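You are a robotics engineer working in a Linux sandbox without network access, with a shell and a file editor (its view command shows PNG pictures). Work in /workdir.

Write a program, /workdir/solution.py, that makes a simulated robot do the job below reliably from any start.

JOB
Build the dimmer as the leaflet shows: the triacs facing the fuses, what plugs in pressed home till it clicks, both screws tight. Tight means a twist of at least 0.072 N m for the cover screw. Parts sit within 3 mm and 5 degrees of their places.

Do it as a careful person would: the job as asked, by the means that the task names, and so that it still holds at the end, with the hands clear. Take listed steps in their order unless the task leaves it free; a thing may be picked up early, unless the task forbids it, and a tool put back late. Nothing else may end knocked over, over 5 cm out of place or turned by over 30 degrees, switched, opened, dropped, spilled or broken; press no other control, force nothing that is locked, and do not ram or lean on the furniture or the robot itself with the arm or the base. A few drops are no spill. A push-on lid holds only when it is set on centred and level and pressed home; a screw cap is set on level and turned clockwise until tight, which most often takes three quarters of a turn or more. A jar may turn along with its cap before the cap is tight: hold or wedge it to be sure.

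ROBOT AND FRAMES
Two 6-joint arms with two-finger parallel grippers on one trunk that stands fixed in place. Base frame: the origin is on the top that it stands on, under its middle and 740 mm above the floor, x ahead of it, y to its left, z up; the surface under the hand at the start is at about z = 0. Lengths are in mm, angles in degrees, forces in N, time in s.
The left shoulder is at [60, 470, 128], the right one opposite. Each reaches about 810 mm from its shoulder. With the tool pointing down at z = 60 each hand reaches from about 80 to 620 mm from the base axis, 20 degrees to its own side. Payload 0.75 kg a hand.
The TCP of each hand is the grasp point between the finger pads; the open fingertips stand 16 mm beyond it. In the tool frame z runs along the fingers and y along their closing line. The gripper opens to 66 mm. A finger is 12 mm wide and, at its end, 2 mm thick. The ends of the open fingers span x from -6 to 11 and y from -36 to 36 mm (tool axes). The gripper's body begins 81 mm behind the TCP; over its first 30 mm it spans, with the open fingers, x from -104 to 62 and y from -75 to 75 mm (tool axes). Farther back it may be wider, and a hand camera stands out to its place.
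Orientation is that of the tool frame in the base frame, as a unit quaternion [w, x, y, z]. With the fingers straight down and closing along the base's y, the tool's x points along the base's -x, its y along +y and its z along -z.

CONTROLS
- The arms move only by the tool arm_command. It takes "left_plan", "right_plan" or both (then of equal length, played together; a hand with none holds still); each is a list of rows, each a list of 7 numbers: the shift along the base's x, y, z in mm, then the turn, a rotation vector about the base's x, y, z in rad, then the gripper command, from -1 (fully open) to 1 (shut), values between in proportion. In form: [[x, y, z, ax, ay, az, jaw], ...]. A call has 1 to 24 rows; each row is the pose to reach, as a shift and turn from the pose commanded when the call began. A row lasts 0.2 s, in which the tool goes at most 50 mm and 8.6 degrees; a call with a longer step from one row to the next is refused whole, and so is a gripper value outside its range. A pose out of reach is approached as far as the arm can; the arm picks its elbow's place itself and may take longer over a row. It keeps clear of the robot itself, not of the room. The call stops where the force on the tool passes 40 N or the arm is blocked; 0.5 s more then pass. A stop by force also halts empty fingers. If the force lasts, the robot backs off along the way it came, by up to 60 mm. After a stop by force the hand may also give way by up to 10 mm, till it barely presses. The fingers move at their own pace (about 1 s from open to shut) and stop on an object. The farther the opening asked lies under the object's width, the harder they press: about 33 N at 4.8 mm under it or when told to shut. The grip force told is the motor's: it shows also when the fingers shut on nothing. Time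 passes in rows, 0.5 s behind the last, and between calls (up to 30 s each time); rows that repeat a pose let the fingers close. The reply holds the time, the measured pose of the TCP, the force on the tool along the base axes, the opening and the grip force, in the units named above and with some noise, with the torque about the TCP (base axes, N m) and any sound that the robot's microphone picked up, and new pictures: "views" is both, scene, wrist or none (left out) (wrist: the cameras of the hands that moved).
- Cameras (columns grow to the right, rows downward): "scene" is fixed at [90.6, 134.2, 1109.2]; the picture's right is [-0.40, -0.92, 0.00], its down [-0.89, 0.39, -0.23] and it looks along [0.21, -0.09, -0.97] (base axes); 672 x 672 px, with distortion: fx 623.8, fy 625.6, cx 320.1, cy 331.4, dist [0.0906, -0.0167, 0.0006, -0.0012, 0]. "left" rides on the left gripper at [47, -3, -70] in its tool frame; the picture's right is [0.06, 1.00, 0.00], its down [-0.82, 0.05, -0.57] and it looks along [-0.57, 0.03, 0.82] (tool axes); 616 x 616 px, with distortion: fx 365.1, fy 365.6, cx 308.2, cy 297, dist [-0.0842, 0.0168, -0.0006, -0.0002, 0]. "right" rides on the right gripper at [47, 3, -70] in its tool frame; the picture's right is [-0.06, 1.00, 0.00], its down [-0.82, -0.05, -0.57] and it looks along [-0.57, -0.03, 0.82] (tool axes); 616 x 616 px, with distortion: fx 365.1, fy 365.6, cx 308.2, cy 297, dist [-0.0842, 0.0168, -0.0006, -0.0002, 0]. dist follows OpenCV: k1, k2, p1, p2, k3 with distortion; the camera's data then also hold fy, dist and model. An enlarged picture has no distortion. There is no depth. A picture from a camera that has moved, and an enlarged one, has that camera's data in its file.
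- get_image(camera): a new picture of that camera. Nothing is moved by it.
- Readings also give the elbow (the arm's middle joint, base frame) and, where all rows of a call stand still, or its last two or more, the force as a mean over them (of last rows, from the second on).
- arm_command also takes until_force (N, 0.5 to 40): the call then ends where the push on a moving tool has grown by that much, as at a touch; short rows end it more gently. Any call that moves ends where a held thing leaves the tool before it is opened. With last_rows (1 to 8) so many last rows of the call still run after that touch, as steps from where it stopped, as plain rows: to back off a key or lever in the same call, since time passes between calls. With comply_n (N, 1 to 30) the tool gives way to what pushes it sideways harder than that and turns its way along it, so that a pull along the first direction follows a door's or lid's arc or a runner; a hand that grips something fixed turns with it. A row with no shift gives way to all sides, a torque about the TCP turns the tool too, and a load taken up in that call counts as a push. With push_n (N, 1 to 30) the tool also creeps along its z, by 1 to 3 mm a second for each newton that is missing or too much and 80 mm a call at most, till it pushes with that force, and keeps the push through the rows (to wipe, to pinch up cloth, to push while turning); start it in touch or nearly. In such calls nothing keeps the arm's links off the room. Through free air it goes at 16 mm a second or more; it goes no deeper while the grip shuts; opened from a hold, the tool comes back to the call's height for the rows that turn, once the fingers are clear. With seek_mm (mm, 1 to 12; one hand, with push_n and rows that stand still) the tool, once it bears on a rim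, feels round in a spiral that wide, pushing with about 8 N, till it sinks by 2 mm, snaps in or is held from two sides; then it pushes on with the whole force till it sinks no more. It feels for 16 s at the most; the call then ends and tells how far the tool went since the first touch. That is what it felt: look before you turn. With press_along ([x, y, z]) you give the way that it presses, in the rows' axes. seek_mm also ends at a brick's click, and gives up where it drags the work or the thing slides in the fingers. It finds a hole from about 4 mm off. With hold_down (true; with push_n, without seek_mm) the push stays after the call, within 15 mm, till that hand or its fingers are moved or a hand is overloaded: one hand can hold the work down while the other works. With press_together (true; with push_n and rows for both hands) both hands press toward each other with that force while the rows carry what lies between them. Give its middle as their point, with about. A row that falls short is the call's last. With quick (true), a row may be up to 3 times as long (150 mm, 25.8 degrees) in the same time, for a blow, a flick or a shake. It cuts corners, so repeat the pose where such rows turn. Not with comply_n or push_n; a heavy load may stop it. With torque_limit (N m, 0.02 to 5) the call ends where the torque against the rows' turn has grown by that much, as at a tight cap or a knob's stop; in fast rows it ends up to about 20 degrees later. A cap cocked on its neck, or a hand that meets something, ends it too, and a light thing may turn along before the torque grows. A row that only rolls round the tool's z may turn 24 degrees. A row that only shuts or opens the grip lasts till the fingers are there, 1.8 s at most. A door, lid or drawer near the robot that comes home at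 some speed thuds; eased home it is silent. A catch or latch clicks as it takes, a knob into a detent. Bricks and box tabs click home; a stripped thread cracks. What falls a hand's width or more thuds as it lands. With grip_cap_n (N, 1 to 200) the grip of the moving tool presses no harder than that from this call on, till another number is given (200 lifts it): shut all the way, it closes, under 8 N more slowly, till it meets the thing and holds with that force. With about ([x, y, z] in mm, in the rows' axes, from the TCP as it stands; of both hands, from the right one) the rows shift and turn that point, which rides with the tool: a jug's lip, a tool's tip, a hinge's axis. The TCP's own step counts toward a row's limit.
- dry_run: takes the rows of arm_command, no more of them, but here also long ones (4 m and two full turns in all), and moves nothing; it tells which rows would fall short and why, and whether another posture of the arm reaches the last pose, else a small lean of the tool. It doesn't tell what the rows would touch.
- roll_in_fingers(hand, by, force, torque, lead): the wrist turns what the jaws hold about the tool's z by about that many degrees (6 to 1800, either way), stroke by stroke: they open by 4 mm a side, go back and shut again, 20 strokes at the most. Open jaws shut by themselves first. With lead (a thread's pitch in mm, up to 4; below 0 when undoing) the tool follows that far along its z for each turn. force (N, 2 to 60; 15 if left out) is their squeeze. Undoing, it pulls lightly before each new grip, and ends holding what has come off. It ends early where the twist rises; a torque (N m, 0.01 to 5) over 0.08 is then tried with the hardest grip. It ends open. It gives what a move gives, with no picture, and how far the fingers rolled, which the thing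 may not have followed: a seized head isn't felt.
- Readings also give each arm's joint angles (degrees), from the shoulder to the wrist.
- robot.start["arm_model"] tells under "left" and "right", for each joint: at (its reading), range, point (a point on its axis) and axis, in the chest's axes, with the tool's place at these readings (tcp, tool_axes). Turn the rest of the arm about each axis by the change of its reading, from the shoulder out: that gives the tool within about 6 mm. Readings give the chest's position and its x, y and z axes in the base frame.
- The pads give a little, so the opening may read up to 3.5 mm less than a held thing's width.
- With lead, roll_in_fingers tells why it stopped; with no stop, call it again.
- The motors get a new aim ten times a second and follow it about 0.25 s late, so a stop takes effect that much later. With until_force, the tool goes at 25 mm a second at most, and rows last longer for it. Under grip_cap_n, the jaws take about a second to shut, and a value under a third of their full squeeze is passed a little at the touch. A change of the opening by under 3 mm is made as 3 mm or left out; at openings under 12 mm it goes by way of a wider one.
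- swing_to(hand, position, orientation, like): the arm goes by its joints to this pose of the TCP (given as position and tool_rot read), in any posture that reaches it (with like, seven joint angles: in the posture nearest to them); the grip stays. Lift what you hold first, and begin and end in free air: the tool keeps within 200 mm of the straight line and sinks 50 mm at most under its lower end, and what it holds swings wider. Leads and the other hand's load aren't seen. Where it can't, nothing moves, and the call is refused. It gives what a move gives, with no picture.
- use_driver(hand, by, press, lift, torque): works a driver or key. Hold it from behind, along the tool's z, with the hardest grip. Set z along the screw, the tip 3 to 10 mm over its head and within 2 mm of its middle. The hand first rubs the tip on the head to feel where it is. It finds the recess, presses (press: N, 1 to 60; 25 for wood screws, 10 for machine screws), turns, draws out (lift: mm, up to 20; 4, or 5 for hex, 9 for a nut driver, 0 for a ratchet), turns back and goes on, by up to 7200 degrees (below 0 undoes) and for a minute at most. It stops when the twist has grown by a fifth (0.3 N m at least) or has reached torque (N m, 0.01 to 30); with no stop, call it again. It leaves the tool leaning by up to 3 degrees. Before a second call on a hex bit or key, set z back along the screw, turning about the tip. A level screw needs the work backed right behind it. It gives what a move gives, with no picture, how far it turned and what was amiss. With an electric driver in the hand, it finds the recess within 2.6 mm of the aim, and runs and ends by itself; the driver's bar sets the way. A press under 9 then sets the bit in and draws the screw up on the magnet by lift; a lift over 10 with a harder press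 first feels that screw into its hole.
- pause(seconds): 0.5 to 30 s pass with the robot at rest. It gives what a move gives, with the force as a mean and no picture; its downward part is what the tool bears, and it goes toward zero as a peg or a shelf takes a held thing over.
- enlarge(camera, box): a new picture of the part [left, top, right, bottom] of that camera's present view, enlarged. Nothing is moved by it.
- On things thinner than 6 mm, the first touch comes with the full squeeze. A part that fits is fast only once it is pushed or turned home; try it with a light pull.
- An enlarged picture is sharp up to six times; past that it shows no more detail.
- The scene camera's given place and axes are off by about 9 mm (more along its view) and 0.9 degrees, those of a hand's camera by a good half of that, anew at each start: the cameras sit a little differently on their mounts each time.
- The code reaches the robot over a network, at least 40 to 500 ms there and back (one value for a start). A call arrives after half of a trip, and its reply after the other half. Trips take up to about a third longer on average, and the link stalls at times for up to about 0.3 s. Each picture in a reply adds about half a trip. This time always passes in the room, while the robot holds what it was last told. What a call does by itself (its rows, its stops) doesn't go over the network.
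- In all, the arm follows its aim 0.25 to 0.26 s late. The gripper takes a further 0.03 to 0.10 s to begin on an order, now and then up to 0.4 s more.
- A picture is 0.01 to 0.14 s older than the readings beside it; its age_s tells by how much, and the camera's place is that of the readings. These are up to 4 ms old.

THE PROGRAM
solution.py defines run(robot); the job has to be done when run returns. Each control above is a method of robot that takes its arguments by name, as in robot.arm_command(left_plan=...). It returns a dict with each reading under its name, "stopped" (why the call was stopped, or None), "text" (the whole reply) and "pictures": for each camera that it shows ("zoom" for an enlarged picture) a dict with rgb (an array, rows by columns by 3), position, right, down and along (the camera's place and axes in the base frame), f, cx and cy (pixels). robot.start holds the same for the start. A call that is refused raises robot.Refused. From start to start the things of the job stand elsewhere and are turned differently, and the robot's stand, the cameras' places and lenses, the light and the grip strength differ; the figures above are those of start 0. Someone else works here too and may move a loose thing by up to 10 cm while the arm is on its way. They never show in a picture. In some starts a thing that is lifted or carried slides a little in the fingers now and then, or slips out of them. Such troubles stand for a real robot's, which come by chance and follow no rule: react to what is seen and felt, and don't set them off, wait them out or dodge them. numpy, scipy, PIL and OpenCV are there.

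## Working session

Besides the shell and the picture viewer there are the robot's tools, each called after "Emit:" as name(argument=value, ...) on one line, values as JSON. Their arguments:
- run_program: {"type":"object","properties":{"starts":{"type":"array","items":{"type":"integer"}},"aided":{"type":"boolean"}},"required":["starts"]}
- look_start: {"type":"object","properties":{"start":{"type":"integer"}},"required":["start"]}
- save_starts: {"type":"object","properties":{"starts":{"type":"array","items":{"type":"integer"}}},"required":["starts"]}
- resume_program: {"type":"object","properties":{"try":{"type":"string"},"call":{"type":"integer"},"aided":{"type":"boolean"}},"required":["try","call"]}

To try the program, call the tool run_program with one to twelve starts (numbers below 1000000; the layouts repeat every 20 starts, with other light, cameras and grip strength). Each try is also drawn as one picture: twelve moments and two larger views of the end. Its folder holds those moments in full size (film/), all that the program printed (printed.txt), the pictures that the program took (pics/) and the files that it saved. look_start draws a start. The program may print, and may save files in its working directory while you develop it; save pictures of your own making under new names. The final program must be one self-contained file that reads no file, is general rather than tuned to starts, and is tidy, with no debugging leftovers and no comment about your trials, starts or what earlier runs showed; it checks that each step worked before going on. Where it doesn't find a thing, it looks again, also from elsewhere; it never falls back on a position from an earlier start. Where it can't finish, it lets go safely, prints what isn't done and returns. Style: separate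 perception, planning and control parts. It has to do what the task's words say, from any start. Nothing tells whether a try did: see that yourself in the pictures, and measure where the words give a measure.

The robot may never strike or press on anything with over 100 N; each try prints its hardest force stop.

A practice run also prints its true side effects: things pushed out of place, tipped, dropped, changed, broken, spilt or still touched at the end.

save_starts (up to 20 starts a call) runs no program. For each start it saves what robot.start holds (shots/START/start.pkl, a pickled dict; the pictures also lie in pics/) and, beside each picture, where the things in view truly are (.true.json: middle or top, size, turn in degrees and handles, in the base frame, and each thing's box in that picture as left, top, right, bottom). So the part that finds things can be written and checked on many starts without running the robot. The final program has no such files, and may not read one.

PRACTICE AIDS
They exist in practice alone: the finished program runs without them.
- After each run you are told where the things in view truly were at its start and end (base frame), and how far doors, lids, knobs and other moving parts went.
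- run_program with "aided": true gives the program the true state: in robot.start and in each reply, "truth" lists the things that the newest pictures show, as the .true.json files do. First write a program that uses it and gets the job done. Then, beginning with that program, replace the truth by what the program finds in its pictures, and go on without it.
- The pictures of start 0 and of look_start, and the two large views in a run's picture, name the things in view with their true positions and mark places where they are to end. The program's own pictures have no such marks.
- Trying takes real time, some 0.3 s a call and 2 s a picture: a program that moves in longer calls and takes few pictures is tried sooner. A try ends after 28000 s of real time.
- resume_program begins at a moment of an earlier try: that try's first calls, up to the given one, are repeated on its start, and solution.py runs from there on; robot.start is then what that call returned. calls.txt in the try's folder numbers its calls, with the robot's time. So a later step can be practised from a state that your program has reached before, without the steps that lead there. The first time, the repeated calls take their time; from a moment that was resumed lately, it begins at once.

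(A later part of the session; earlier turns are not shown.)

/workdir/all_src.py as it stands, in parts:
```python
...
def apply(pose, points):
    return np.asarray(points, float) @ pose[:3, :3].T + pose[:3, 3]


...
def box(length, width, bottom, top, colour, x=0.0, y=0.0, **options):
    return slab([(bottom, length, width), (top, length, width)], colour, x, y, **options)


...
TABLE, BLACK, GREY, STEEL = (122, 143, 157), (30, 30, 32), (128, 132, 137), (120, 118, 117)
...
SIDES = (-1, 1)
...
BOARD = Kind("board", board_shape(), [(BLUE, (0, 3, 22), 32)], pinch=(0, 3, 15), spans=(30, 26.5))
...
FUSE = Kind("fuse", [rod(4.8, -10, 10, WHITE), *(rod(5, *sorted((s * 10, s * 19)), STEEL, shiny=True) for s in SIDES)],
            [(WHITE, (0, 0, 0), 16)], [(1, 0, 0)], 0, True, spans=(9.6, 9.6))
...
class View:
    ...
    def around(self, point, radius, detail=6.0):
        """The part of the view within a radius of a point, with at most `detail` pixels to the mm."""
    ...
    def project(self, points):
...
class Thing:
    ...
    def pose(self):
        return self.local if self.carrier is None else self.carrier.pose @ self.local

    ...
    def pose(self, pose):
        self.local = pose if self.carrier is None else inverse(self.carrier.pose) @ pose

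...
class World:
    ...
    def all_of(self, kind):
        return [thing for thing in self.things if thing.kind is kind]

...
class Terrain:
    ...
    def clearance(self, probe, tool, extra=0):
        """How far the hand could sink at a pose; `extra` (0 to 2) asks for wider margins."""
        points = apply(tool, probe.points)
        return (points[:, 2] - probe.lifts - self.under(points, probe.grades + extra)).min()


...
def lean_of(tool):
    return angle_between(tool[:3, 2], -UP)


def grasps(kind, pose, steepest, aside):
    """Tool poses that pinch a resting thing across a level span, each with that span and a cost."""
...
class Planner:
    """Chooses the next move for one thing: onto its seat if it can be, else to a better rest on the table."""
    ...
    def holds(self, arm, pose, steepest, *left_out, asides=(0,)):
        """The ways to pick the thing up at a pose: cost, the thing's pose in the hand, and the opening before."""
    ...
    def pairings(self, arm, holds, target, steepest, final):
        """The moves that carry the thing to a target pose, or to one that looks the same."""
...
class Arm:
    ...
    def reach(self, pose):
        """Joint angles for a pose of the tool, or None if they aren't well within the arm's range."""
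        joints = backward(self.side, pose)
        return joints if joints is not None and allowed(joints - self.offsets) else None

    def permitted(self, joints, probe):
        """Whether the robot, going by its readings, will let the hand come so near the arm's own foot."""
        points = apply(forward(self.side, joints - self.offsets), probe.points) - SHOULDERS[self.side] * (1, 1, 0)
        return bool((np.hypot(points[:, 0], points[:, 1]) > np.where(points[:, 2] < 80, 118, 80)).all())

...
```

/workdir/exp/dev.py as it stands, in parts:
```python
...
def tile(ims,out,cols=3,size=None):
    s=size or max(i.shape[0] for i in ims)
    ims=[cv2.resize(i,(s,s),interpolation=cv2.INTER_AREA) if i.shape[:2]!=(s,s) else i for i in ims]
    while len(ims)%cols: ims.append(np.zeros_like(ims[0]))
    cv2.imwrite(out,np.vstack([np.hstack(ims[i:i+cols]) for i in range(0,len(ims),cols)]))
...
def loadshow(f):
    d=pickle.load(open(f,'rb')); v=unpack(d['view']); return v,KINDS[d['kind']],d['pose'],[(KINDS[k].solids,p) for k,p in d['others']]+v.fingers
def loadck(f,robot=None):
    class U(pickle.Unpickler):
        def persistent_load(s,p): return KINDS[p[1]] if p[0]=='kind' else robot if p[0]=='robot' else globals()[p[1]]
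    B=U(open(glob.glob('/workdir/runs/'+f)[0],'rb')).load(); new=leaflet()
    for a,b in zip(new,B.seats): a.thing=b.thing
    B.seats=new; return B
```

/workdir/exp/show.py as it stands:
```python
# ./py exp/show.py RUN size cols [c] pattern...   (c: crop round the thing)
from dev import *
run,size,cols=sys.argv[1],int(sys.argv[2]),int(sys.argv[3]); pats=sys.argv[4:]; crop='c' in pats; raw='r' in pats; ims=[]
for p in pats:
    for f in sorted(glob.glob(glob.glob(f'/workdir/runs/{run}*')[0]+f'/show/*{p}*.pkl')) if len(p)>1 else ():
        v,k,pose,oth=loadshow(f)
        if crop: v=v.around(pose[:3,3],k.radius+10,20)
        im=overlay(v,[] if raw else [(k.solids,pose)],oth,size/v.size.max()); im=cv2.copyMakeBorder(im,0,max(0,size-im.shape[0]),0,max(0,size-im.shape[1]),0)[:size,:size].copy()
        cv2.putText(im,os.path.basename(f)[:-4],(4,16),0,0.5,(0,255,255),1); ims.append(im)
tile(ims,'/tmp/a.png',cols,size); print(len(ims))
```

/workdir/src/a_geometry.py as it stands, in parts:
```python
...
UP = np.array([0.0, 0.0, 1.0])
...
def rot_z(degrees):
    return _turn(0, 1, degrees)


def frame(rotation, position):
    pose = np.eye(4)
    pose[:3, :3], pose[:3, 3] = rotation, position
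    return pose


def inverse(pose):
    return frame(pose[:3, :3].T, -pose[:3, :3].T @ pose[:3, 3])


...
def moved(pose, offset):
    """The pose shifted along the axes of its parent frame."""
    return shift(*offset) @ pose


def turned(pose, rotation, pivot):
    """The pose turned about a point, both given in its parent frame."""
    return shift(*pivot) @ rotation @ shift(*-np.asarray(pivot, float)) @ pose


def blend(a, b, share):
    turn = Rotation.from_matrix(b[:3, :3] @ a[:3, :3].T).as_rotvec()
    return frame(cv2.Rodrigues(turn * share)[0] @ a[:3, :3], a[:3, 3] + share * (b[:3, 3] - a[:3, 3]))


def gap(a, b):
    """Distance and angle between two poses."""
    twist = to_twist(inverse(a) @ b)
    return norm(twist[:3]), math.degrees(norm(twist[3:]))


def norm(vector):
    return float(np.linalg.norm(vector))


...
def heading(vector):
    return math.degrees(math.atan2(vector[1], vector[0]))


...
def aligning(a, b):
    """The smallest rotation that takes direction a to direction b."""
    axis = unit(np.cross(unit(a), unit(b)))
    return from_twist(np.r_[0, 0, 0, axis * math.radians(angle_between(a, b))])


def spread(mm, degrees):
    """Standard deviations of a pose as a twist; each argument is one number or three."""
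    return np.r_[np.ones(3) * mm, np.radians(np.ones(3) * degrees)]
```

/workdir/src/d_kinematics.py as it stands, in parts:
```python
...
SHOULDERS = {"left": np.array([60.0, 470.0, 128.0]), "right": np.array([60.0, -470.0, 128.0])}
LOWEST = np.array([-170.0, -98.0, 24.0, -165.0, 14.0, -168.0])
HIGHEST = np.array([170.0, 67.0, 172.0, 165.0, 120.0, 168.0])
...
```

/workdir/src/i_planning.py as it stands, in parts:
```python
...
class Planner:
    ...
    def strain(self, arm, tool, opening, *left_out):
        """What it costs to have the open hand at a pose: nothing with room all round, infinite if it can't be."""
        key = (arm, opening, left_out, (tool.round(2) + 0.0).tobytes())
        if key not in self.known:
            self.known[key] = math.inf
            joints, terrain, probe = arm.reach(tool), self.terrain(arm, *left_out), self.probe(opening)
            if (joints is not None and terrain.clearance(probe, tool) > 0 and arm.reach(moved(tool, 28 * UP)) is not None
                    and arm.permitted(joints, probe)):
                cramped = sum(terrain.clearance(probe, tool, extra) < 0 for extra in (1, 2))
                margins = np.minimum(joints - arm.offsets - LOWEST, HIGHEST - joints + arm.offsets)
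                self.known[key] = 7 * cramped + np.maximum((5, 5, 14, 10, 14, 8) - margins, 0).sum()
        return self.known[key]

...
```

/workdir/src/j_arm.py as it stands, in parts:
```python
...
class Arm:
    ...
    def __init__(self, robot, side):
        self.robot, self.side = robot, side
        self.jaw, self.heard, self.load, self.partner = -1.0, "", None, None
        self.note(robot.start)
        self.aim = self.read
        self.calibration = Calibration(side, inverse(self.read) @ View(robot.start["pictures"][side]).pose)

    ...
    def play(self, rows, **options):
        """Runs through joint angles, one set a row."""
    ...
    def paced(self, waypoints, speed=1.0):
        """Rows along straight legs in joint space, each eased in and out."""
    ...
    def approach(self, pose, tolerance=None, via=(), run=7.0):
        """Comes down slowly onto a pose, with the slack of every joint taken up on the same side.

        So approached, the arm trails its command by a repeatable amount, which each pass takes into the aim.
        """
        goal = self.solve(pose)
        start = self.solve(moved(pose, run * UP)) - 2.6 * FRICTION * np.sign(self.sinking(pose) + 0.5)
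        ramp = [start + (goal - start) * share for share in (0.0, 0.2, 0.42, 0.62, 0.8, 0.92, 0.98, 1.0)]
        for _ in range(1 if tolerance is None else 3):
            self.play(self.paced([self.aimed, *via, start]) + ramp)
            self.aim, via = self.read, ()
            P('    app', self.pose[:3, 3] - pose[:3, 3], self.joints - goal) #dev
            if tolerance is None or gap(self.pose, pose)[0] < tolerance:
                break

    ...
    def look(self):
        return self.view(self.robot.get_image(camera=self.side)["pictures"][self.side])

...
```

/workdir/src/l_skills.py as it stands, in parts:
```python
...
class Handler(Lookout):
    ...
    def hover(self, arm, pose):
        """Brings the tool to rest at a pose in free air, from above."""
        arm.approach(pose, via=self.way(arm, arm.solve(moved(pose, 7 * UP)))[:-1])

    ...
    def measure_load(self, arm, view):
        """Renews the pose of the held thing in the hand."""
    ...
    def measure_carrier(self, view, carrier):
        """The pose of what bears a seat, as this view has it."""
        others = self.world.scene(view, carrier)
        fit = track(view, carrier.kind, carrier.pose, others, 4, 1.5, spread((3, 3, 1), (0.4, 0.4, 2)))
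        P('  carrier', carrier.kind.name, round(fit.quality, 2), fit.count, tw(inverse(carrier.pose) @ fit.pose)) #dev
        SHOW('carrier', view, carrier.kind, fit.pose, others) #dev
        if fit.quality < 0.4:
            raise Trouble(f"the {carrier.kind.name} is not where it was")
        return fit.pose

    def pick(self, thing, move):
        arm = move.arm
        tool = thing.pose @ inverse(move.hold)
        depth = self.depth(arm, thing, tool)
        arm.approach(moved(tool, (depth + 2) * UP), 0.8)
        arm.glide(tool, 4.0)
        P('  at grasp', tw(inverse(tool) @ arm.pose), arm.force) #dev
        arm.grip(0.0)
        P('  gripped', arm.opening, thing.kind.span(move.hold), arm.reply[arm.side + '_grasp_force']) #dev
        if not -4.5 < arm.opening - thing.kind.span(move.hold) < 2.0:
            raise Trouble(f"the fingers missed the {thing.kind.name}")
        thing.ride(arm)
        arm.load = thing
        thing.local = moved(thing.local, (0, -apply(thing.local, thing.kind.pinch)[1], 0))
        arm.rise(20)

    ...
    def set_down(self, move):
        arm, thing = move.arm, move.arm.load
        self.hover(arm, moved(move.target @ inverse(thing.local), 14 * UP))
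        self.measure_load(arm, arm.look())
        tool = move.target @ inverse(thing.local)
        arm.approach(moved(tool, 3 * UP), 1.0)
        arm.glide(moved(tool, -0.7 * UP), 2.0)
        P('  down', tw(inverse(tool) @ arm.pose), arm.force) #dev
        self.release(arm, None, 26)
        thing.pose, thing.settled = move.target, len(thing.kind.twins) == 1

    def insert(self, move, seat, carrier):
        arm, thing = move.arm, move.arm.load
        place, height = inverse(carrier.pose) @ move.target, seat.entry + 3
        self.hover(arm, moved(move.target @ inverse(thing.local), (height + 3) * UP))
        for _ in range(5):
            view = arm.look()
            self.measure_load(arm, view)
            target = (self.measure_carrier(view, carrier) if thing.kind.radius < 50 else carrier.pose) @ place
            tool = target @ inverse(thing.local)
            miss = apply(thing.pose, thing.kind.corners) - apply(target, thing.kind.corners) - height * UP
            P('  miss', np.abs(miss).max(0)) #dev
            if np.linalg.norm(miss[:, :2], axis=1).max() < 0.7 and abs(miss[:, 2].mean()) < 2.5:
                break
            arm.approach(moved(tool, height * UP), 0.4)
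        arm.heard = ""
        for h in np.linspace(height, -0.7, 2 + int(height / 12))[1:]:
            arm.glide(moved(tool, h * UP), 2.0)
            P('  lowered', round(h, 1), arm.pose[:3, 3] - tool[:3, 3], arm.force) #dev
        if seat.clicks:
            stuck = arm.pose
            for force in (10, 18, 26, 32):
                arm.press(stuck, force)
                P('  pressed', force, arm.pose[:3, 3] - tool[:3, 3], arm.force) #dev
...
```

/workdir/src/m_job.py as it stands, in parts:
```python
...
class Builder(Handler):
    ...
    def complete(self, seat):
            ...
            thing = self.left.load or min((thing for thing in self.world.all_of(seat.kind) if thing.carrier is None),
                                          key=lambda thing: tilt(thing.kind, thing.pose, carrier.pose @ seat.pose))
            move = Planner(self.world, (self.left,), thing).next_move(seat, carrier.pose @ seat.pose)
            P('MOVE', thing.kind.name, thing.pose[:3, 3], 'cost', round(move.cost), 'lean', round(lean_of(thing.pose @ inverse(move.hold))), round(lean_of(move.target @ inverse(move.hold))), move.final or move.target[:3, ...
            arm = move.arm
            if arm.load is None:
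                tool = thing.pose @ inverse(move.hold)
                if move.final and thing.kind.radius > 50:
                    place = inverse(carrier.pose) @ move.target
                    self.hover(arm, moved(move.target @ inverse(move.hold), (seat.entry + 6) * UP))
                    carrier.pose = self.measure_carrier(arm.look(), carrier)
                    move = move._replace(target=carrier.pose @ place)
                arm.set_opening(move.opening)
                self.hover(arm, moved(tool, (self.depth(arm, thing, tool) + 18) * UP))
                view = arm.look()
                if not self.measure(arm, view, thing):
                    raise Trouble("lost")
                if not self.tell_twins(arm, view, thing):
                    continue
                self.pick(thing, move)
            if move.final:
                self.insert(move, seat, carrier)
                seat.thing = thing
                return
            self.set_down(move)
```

```bash
cd /workdir && cat > /tmp/t.py <<'EOF'
from dev import *
B=loadck('021_start0/ck_112.pkl'); a=B.left
seat=B.seats[1]; carrier=B.world.all_of(BOARD)[0]
for t in B.world.things: print(t.kind.name,t.pose[:3,3],t.pose[2,:3])
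for thing in B.world.all_of(FUSE):
    pl=Planner(B.world,(a,),thing)
    for tool,span,c in grasps(FUSE,thing.pose,21,0):
        j=a.reach(tool); print(round(lean_of(tool)),j is not None,[round(pl.terrain(a).clearance(pl.probe(span+s),tool),1) for s in (14,7)],j is not None and a.permitted(j,pl.probe(span+7)))
    H=pl.holds(a,thing.pose,21); print(len(H),len(list(pl.pairings(a,H,carrier.pose@seat.pose,21,True))))
EOF
./py /tmp/t.py
```

```text
base [361.17 210.28   0.43] [ 0.   -0.01  1.  ]
screw block [488.21 209.11   0.01] [-0. -0.  1.]
cover [454.98 461.18  -0.01] [-0.  0.  1.]
board [361.3  210.29  15.43] [ 0.   -0.01  1.  ]
fuse holder [322.89 452.48   0.01] [ 0. -0.  1.]
fuse [302.74 450.35  10.8 ] [ 1.  0. -0.]
fuse [346.62 454.86  10.8 ] [ 1. -0. -0.]
terminal block [140.61 227.04   7.  ] [-0. -1.  0.]
triac [210.12 502.79   9.  ] [-0.  1. -0.]
terminal block [115.59  58.48   7.  ] [ 0. -1.  0.]
relay [124.82 325.56  10.  ] [0. 1. 0.]
triac [321.5  378.91   9.  ] [-0.  1. -0.]
capacitor [192.93 117.55   5.5 ] [-0.  1. -0.]
knob [287.8   54.34   8.99] [ 0. -0.  1.]
knob [270.74 -37.09   8.99] [-0. -0.  1.]
capacitor [485.62 323.29   5.5 ] [0. 1. 0.]
choke [201.49 326.89   6.52] [-0.  0.  1.]
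choke [213.61 260.57   6.52] [-0. -0.  1.]
screw [471.7  271.77   4.44] [ 0.98 -0.    0.21]
screw [388.54 338.52   4.44] [ 0.98 -0.    0.21]
0 True [np.float64(0.7), np.float64(0.7)] True
10 True [np.float64(0.7), np.float64(0.7)] True
10 True [np.float64(0.7), np.float64(0.7)] True
20 True [np.float64(0.7), np.float64(0.7)] True
20 True [np.float64(0.7), np.float64(0.7)] True
0 True [np.float64(0.7), np.float64(0.7)] True
10 True [np.float64(0.7), np.float64(0.7)] True
10 True [np.float64(0.7), np.float64(0.7)] True
20 True [np.float64(0.7), np.float64(0.7)] True
20 True [np.float64(0.7), np.float64(0.7)] True
10 0
0 True [np.float64(-4.3), np.float64(-1.0)] True
10 True [np.float64(-9.7), np.float64(-4.8)] True
10 True [np.float64(-3.5), np.float64(0.7)] True
20 True [np.float64(-15.2), np.float64(-9.9)] True
20 True [np.float64(-7.5), np.float64(0.7)] True
0 True [np.float64(-3.8), np.float64(-1.0)] True
10 True [np.float64(-3.9), np.float64(0.7)] True
10 True [np.float64(-6.6), np.float64(-3.5)] True
20 True [np.float64(-9.9), np.float64(0.7)] True
20 True [np.float64(-12.0), np.float64(-7.5)] True
4 0
```

```bash
cd /workdir && python3 - <<'EOF'
def sub(f,a,b,n=1):
    s=open(f).read(); assert a in s,(f,a); open(f,'w').write(s.replace(a,b) if n==0 else s.replace(a,b,n))
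j='src/j_arm.py'
sub(j,'''        for _ in range(1 if tolerance is None else 3):
            self.play(self.paced([self.aimed, *via, start]) + ramp)
            self.aim, via = self.read, ()
''','''        for gain in (1.0,) if tolerance is None else (0.6, 0.5, 0.4, 0.3):
            self.play(self.paced([self.aimed, *via, start]) + ramp)
            miss = self.pose[:3, 3] - pose[:3, 3]
            self.aim, via = blend(self.aim, self.read, gain if norm(miss) < 2.0 else 1.0), ()
''')
sub(j,'''            if tolerance is None or gap(self.pose, pose)[0] < tolerance:''','''            if tolerance is None or norm(miss * (1, 1, 0.4)) < tolerance:''')
sub(j,'''        self.aim = self.read
        self.calibration''','''        self.aim = turned(self.read, aligning(self.read[:3, 2], -UP), self.read[:3, 3])
        self.calibration''')
sub('src/d_kinematics.py','-98.0, 24.0,','-98.0, 46.0,')
sub('src/i_planning.py','moved(tool, 28 * UP)','moved(tool, 45 * UP)')
sub('src/a_geometry.py','''def spread(''','''def levelled(pose, like):
    """A pose with its height and tilt taken from another."""
    turn = heading((pose[:3, :3] @ like[:3, :3].T)[:, 0])
    return frame(rot_z(turn)[:3, :3] @ like[:3, :3], (*pose[:2, 3], like[2, 3]))


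def spread(''')
l='src/l_skills.py'
sub(l,'''        return fit.pose

    def pick''','''        carrier.pose = levelled(fit.pose, carrier.pose)
        return fit.pose

    def pick''')
s=open(l).read()
a=s.index("        place, height = inverse"); b=s.index('        arm.heard = ""')
s=s[:a]+'''        target, height = move.target, seat.entry + 2.5
        self.hover(arm, moved(target @ inverse(thing.local), (height + 4) * UP))
        view = arm.look()
        self.measure_load(arm, view)
        if thing.kind.radius < 50:
            target = self.measure_carrier(view, carrier) @ place
        tool = target @ inverse(thing.local)
        arm.approach(moved(tool, height * UP), 0.65)
'''+s[b:]
s=s.replace("def insert(self, move, seat, carrier):","def insert(self, move, seat, carrier, place):")
s=s.replace("arm.approach(moved(tool, (depth + 2) * UP), 0.8)","arm.approach(moved(tool, (depth + 3) * UP), 1.1)")
s=s.replace("arm.approach(moved(tool, 3 * UP), 1.0)","arm.approach(moved(tool, 4 * UP), 1.6)")
open(l,'w').write(s)
m='src/m_job.py'
sub(m,'''                    place = inverse(carrier.pose) @ move.target
''','')
sub(m,'''            arm = move.arm
''','''            arm, place = move.arm, inverse(carrier.pose) @ move.target
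''')
sub(m,'''                    carrier.pose = self.measure_carrier(arm.look(), carrier)
                    move = move._replace(target=carrier.pose @ place)
''','''                    move = move._replace(target=self.measure_carrier(arm.look(), carrier) @ place)
''')
sub(m,'self.insert(move, seat, carrier)','self.insert(move, seat, carrier, place)')
EOF
./res 020_start0 70 0,1,2,3,4,5
```

```text
(no output)
```

Emit:
resume_program(try="020_start0", call=70)

```text
start 0: the program ran to its end; ended at 491 s after 160 calls; force stops 0; side effects: none; picture: runs/023_start0/film.png
truly, at the start (base frame, mm): dimmer board middle [445.0, -14.0, 31.0], turned 86.0 degrees; ring choke middle [222.0, 264.0, 7.0], turned -60.0 degrees; ring choke middle [210.0, 330.0, 7.0], turned -109.0 degrees; dimmer cover middle [462.0, 466.0, 41.0], turned -88.0 degrees; cartridge fuse middle [310.0, 454.0, 11.0], turned -84.0 degrees; triac module middle [217.0, 506.0, 9.0], turned -43.0 degrees; yellow capacitor middle [203.0, 120.0, 6.0], turned 137.0 degrees; terminal block middle [150.0, 230.0, 7.0], turned 82.0 degrees; black knob middle [282.0, -33.0, 9.0], turned 52.0 degrees; cover screw middle [398.0, 347.0, 3.0], turned 127.0 degrees; cartridge fuse middle [354.0, 459.0, 11.0], turned -84.0 degrees; triac module middle [329.0, 383.0, 9.0], turned -122.0 degrees; yellow capacitor middle [495.0, 327.0, 6.0], turned -44.0 degrees; terminal block middle [126.0, 61.0, 7.0], turned -120.0 degrees; black knob middle [299.0, 58.0, 9.0], turned -83.0 degrees; cover screw middle [484.0, 275.0, 3.0], turned 21.0 degrees
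truly, at the end (base frame, mm): dimmer board middle [370.0, 214.0, 47.0], turned -90.0 degrees; ring choke middle [382.0, 167.0, 24.0], turned -47.0 degrees; ring choke middle [382.0, 262.0, 24.0], turned -42.0 degrees; dimmer cover middle [462.0, 466.0, 41.0], turned -88.0 degrees; cartridge fuse middle [348.0, 167.0, 27.0], turned -90.0 degrees; yellow capacitor middle [342.0, 214.0, 28.0], turned 90.0 degrees; terminal block middle [150.0, 230.0, 7.0], turned 82.0 degrees; black knob middle [282.0, -33.0, 9.0], turned 52.0 degrees; cartridge fuse middle [349.0, 258.0, 29.0], turned 92.0 degrees; yellow capacitor middle [495.0, 327.0, 6.0], turned -44.0 degrees; terminal block middle [126.0, 61.0, 7.0], turned -120.0 degrees; black knob middle [299.0, 58.0, 9.0], turned -83.0 degrees; orange relay middle [132.0, 328.0, 10.0], turned -59.0 degrees; dimmer chassis middle [356.0, 215.0, 29.0], turned -90.0 degrees; screw rack middle [497.0, 215.0, 6.0], turned -90.0 degrees; cross screwdriver middle [547.0, 203.0, 15.0], turned -90.0 degrees
```

```bash
cd /workdir && cat > lg <<'EOF'
#!/bin/bash
# ./lg RUN [exclude-regex]
grep -vE "cand|    app${2:+|$2}" /workdir/runs/$1*/log.txt | sed -E 's/ +/ /g; s/\[ /[/g; s/ \]/]/g' | cut -c1-200
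EOF
chmod +x lg; ./lg 023 | head -120; grep "    app" runs/023_start0/log.txt | sed -E 's/ +/ /g; s/\] \[.*//' | tr '\n' ' ' | cut -c1-2600
```

```text
[70|0] SEAT 0 board
[70|0] MOVE board [433.41 -18.57 -0.] cost 13 lean 30 30 True
[74|137] carrier base 0.72 365 [0.25 0.08 -0.13 0.13 0.07 0.05]
[77|147] measure board 0.76 684 0.6 [0.06 -0.04 0.11] [0.45 -0.91 -1.77]
[79|153] at grasp [0.66 -1.01 -0. 0.34 -0.23 -0.06] [-0.9 -0.7 3.5]
[80|154] gripped 29.5 30 32.9
[85|168] held board 0.73 660 [1.3 -0.03 -0.12 -0.16 -0.17 -0.02]
[90|182] lowered 34.0 [-0.06 0.61 34.86] [0.6 -1. 1.6]
[91|184] lowered 22.4 [-0.04 0.52 21.25] [1. -1.1 0.5]
[92|186] lowered 10.8 [-0.42 0.66 10.65] [0. 0. 0.8]
[93|189] lowered -0.7 [-0.14 0.81 1.3] [-1.7 -0.9 4.4]
[94|189] held board 0.77 693 [0.04 -0.02 -0.07 -0.01 -0.06 0.01]
[97|194] seated 0.74 [-0.74 -0.31 0.17 -0.12 0.14 0.1]
[97|194] CHECKPOINT 97
[97|194] SEAT 1 fuse
[97|194] MOVE fuse [346.62 454.86 10.8] cost 37 lean 10 18 True
[100|201] measure fuse 0.68 26 0.83 [0.13 0.01 -0.4] [0.01 -0.85 -0.97]
[104|212] at grasp [-0.18 -0.66 -0.08 0.02 0.25 -0.09] [-0.3 -1.2 4.7]
[105|214] gripped 8.6 9.6 33.0
[109|225] held fuse 0.57 35 [-3.55 0.27 3.17 -0.03 3.05 -0.08]
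[109|225] carrier board 0.78 592 [-0.8 -0.84 0.36 -0. 0.06 0.1]
[114|239] lowered 6.6 [0.21 0.17 7.17] [0.4 -0.9 2.6]
[115|241] lowered -0.7 [0.01 -0.11 3.07] [-0.1 -0.3 9.1]
[116|243] pressed 10 [-0.87 0.07 1.9] [-1.39 0.73 12.03]
[117|245] pressed 18 [-1.67 0.28 -0.16] [1.81 -1.41 15.11]
[118|247] pressed 26 [-1.67 0.39 -0.29] [-0.95 0.17 22.38]
[119|249] pressed 32 [-1.77 0.4 -0.39] [-0.32 -0.25 27.39]
[120|251] eased [-1.87 0.49 -0.16] [3.73 -2.27 8.8]
[121|251] held fuse 0.68 27 [-0.38 -0.38 -2.57 0.21 -12.78 0.79]
[124|255] carrier board 0.78 542 [-0.01 0.31 0.37 -0.25 0.03 0.22]
[124|255] seated 0.63 [0.39 -2.03 -0.6 -0.18 -1.39 1.36]
[124|255] CHECKPOINT 124
[124|255] SEAT 2 fuse
[124|255] MOVE fuse [302.74 450.35 10.8] cost 19 lean 0 15 True
[127|265] measure fuse 0.84 43 0.9 [0.13 0.02 0.37] [-0.48 -1.23 -1.39]
[129|270] at grasp [0.72 0.31 -0.47 -0.17 -0.25 0.03] [-0.5 -0.6 8.2]
[130|272] gripped 8.8 9.6 33.4
[134|280] held fuse 0.74 39 [0.62 0.06 -1.27 0.01 2.43 0.23]
[134|280] carrier board 0.76 661 [0.41 -0.44 0.29 -0.12 0.02 -0.2]
[139|294] lowered 6.6 [-0.01 1.03 7.86] [0.1 0. 2.5]
[140|296] lowered -0.7 [-0.28 0.52 1.35] [-1.9 2.8 5.8]
[141|298] pressed 10 [-0.28 0.39 0.92] [-2.67 1.79 13.52]
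[142|300] arm_command heard: snap
[142|300] pressed 18 [-0.37 0.68 1.03] [3.06 -2.61 21.03]
[143|302] pressed 26 [-0.57 0.78 0.02] [1.73 -1.84 23.75]
[144|304] pressed 32 [-0.87 0.79 -0.51] [1.07 -1.47 29.97]
[145|306] eased [-1.16 0.37 0.03] [-3.2 2.5 3.94]
[146|306] held fuse 0.8 35 [-0.55 -0.12 -1.35 -0.01 0.15 -0.17]
[149|311] carrier board 0.76 581 [0.02 1.2 0.47 -0.26 0.13 0.06]
[149|311] seated 0.79 [0.42 -2.16 1.39 0.27 0.82 -0.17]
[149|311] CHECKPOINT 149
[149|311] SEAT 3 choke
[149|311] MOVE choke [201.49 326.89 6.52] cost 7 lean 0 0 True
[152|318] measure choke 0.58 29 0.58 [-0.05 -0. -0.] [-0.03 -2.75 -0.22]
[154|324] at grasp [0.16 0.52 0.17 -0.22 0.25 -0.06] [0.7 -0.9 2.9]
[155|325] gripped 24.9 25.4 33.1
[159|334] held choke 0.65 48 [2.52 -0.11 -0.18 0.3 -2.54 0.]
[159|334] carrier board 0.8 548 [0.12 0.29 0.25 0.02 0.16 0.2]
[162|343] lowered 8.9 [-0.6 0.46 9.14] [0.2 -0.2 2.]
[163|345] lowered -0.7 [-0.65 0.45 0.31] [0.4 0. 4.8]
[164|345] held choke 0.62 34 [-2.78 0.2 3.31 -0.04 -4.22 -0.02]
[167|349] carrier board 0.76 668 [0.92 -0.32 0.24 0.02 0.12 -0.22]
[167|349] seated 0.81 [-0.36 0.06 -0.42 -1.54 -0.33 -0.96]
[167|349] CHECKPOINT 167
[167|349] SEAT 4 choke
[167|349] MOVE choke [213.61 260.57 6.52] cost 7 lean 0 0 True
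[170|357] measure choke 0.5 25 0.55 [-0.04 -0.02 -0.] [0.01 -2.07 -0.27]
[173|366] at grasp [0.6 0.52 0.13 -0.12 0.03 -0.03] [0.2 -1.5 3.8]
[174|367] gripped 24.2 25.4 32.8
[177|374] held choke 0.6 43 [2.16 -0.1 0.23 0.04 -1.1 -0.]
[177|374] carrier board 0.82 649 [0.46 -0.3 0.49 -0.05 0.25 -0.15]
[182|388] lowered 8.9 [-0.35 0.68 9.07] [0.5 -1.3 2.7]
[183|390] lowered -0.7 [0.49 0.01 -0.02] [0.1 -0.4 3.6]
[184|390] held choke 0.49 35 [-2.17 0.33 2.63 0.17 -9.21 -0.01]
[187|395] carrier board 0.81 733 [-0.22 -0.12 0.52 0.07 0.26 -0.]
[187|395] seated 0.81 [0.5 -0.01 0.53 -2.79 6.33 -1.42]
[187|395] CHECKPOINT 187
[187|395] SEAT 5 capacitor
[187|395] MOVE capacitor [485.62 323.29 5.5] cost 16 lean 30 30 [60. 160. 5.5]
[190|405] measure capacitor 0.6 46 0.92 [0.02 -0.02 0.54] [-0.47 -2.09 0.39]
[191|405] twins [23.2 62.13]
[191|405] MOVE capacitor [192.93 117.55 5.5] cost 10 lean 45 45 [180. 140. 10.]
[195|418] measure capacitor 1.0 79 0.94 [0.09 -0.06 0.22] [-0.18 -1.37 -0.78]
[196|418] twins [69.2 19.79]
[198|424] at grasp [0.6 0.28 -0.62 -0.17 0.08 -0.06] [0.8 0.1 2.2]
[199|426] gripped 24.9 26 32.8
[203|436] held capacitor 0.96 77 [0.69 -0.04 -0.73 -0.3 0.08 -0.36]
[205|441] down [0.55 0.15 1.12 0.07 0.35 -0.18] [-1.4 3.8 4.1]
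[207|445] MOVE capacitor [180. 140. 10.] cost 11 lean 10 10 True
[210|451] measure capacitor 1.0 61 0.92 [0.16 0.02 0.65] [-0.11 0.54 -1.53]
[211|451] twins [65.32 29.11]
[214|460] at grasp [-0.06 0.19 -0.8 -0.11 -0.06 -0.28] [-0.2 -1.3 2.5]
[215|462] gripped 24.9 26 33.0
[219|471] held capacitor 0.91 81 [0.72 -0.03 -0.99 -0.16 0.41 -0.01]
[219|471] carrier board 0.81 435 [-0.07 0.21 0.3 0.02 0.14 0.13]
[221|476] lowered -0.7 [1.29 -0.26 1.52] [0.2 0.7 5.6]
[222|478] pressed 10 [1.29 -0.27 1.22] [0.81 -0.8 13.03]
[223|480] arm_command heard: snap
[223|480] pressed 18 [0.89 -0.08 0.05] [-2.65 1.86 17.48]
[224|482] pressed 26 [0.79 -0.09 -0.03] [-1.48 1.38 24.57]
[225|484] pressed 32 [0.79 -0.09 -0.13] [0.02 -0.85 29.26]
[226|486] eased [0.89 0.01 0.18] [-2.53 1.87 3.59]
[227|486] held capacitor 0.9 57 [-0.12 -0.03 -0.33 0.26 -0.7 0.07]
[230|491] carrier board 0.84 527 [-0.15 -0.36 0.33 0.01 0.12 -0.09]
[230|491] seated 0.95 [0.01 0.12 0.69 -0.87 0.41 -0.1]
[230|491] CHECKPOINT 230
[73|137] app [-1.57 -0.51 1.46 [76|147] app [-1.43 0.99 -2.63 [78|150] app [ 0.41 -0.14 0.04 [84|168] app [ 3.29 -6.26 28.46 [86|171] app [-0.78 1.01 2.14 [87|174] app [ 0.64 -0.49 0.59 [88|177] app [-0.27 -1.19 -0.83 [89|180] app [ 0.44 0.58 -0.33 [99|201] app [ 3.95 -2.21 16.25 [101|205] app [-1.61 0.61 -1.18 [102|208] app [ 1.66 -0.17 1.75 [103|210] app [-0.8 -0.61 0.04 [108|225] app [2.66 0. 7.59 [110|229] app [ 1.27 -0.49 0.72 [111|231] app [ 0.77 0.02 -0.08 [112|234] app [ 0.79 0.85 -0.33 [113|237] app [-0.51 0.06 0.17 [126|265] app [ 3.69 -3.98 14.4  [128|269] app [ 0.19 -0.54 0.29 [133|280] app [ 3.84 -0.5 2.91 [135|284] app [0.66 0.85 1.32 [136|287] app [ 0.37 -0.84 0.63 [137|290] app [ 0.36 -0.73 -0.38 [138|293] app [-0.14 0.38 0.9  [151|318] app [ 4.87 -4.06 17.22 [153|322] app [-0.43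 0.23 0.38 [158|334] app [ 1.82 -3.64 3.69 [160|338] app [ 0.45 -1.01 0.33 [161|341] app [ 0.26 0. -0.38 [169|357] app [ 2.29 -3.41 12.82 [171|361] app [ 1.19 -0.45 0.71 [172|363] app [-0.1 -0.33 1.01 [176|374] app [ 1.83 -5.35 5.32 [178|378] app [0.91 0.73 0.44 [179|381] app [-0.4 -0.18 -1.41 [180|384] app [ 0.41 0.56 -0.17 [181|386] app [-1.1 0.33 -0.12 [189|405] app [ 2.39 -4.97 16.28 [194|418] app [0.42 1.06 0.28 [197|422] app [-0.66 0.13 0.29 [202|436] app [ 2.95 -4.35 9.18 [204|439] app [ 0.74 -0.48 0.83 [209|451] app [ 0.02 -3.49 12.58 [212|455] app [ 0.99 -0.74 1.36 [213|458] app [0.08 0.08 0.98 [218|471] app [ 1.5 -5.34 10.  [220|474] app [-0.03 0.53 -0.17 
```

```bash
cd /workdir && ./py exp/show.py 023 400 4 c 0100_ 0109_*held 0121_ 0124*seated 0134*held 0149*seated 0152 0159*held 0164 0167*seated 0210 0219*held
```

```text
12
```

View /tmp/a.png

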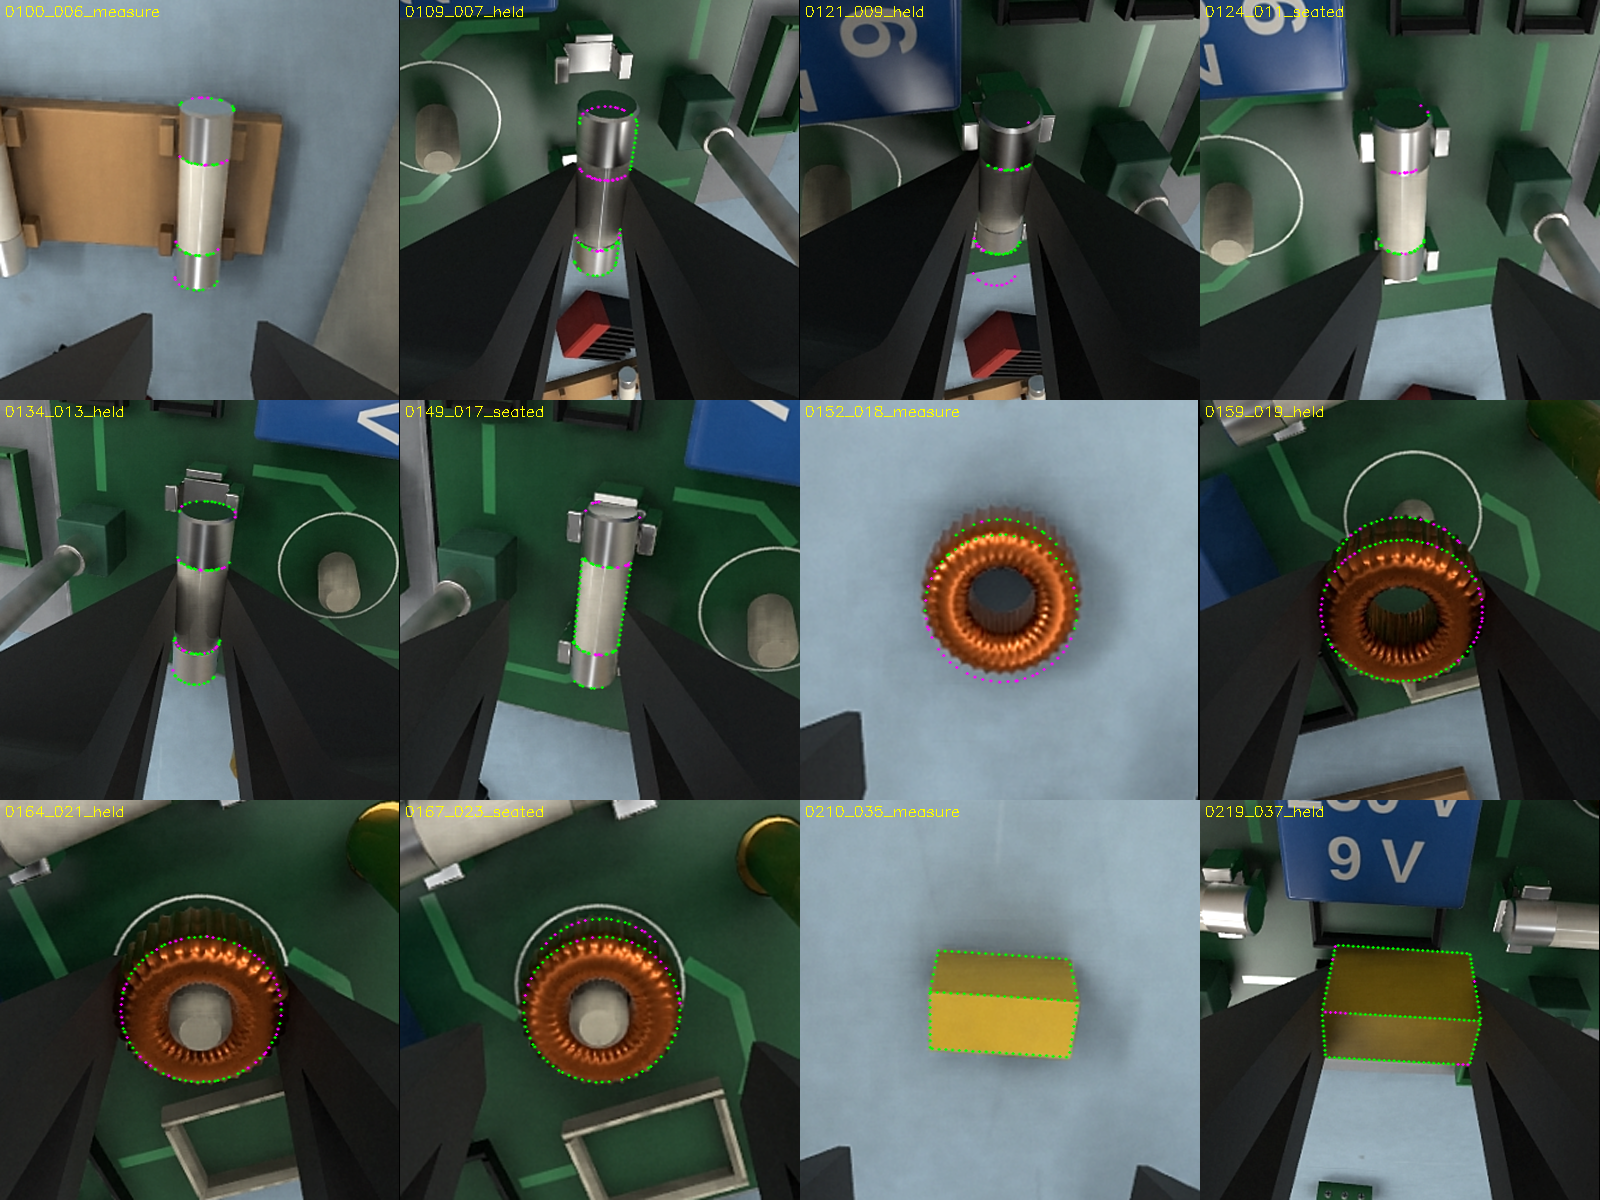

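```bash
cd /workdir && cat >> exp/dev.py <<'EOF'
def wire(view,items,scale,gain=1.2):
    im=cv2.resize(np.clip(view.rgb[:,:,::-1]*float(gain),0,255).astype(np.uint8),None,fx=scale,fy=scale,interpolation=cv2.INTER_CUBIC)
    for solids,pose in items:
        for s in solids:
            for e in s.edges:
                if e[12]:
                    a,b=((view.project(apply(pose,e[:6].reshape(2,3)))+.5)*scale-.5)*16
                    cv2.line(im,tuple(a.astype(int)),tuple(b.astype(int)),(0,0,255),1,cv2.LINE_AA,4)
    return im
def showfiles(run,pat): return sorted(glob.glob(glob.glob(f'/workdir/runs/{run}*')[0]+f'/show/*{pat}*.pkl'))
EOF
cat > /tmp/t.py <<'EOF'
from dev import *
ims=[]
clips=[s for x in (-47,47) for e in SIDES for s in [box(6,15,1.6,16,STEEL,x+e*14.5,-22),box(1.5,8,1.6,13,STEEL,x+e*20.4,-22)]]
for run,pat,x in (('023','0094_*held',47),('023','0094_*held',-47),('023','0159*carrier',-47),('023','0159*carrier',47),('023','0109*carrier',-47),('023','0219*carrier',-47)):
    v,k,pose,oth=loadshow(showfiles(run,pat)[0]); c=v.around(apply(pose,(x,-22,8)),20,20)
    im=wire(c,[(clips,pose)],520/c.size.max()); ims.append(cv2.copyMakeBorder(im,0,max(0,520-im.shape[0]),0,max(0,520-im.shape[1]),0)[:520,:520])
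tile(ims,'/tmp/a.png',3)
EOF
./py /tmp/t.py
```

```text
(no output)
```

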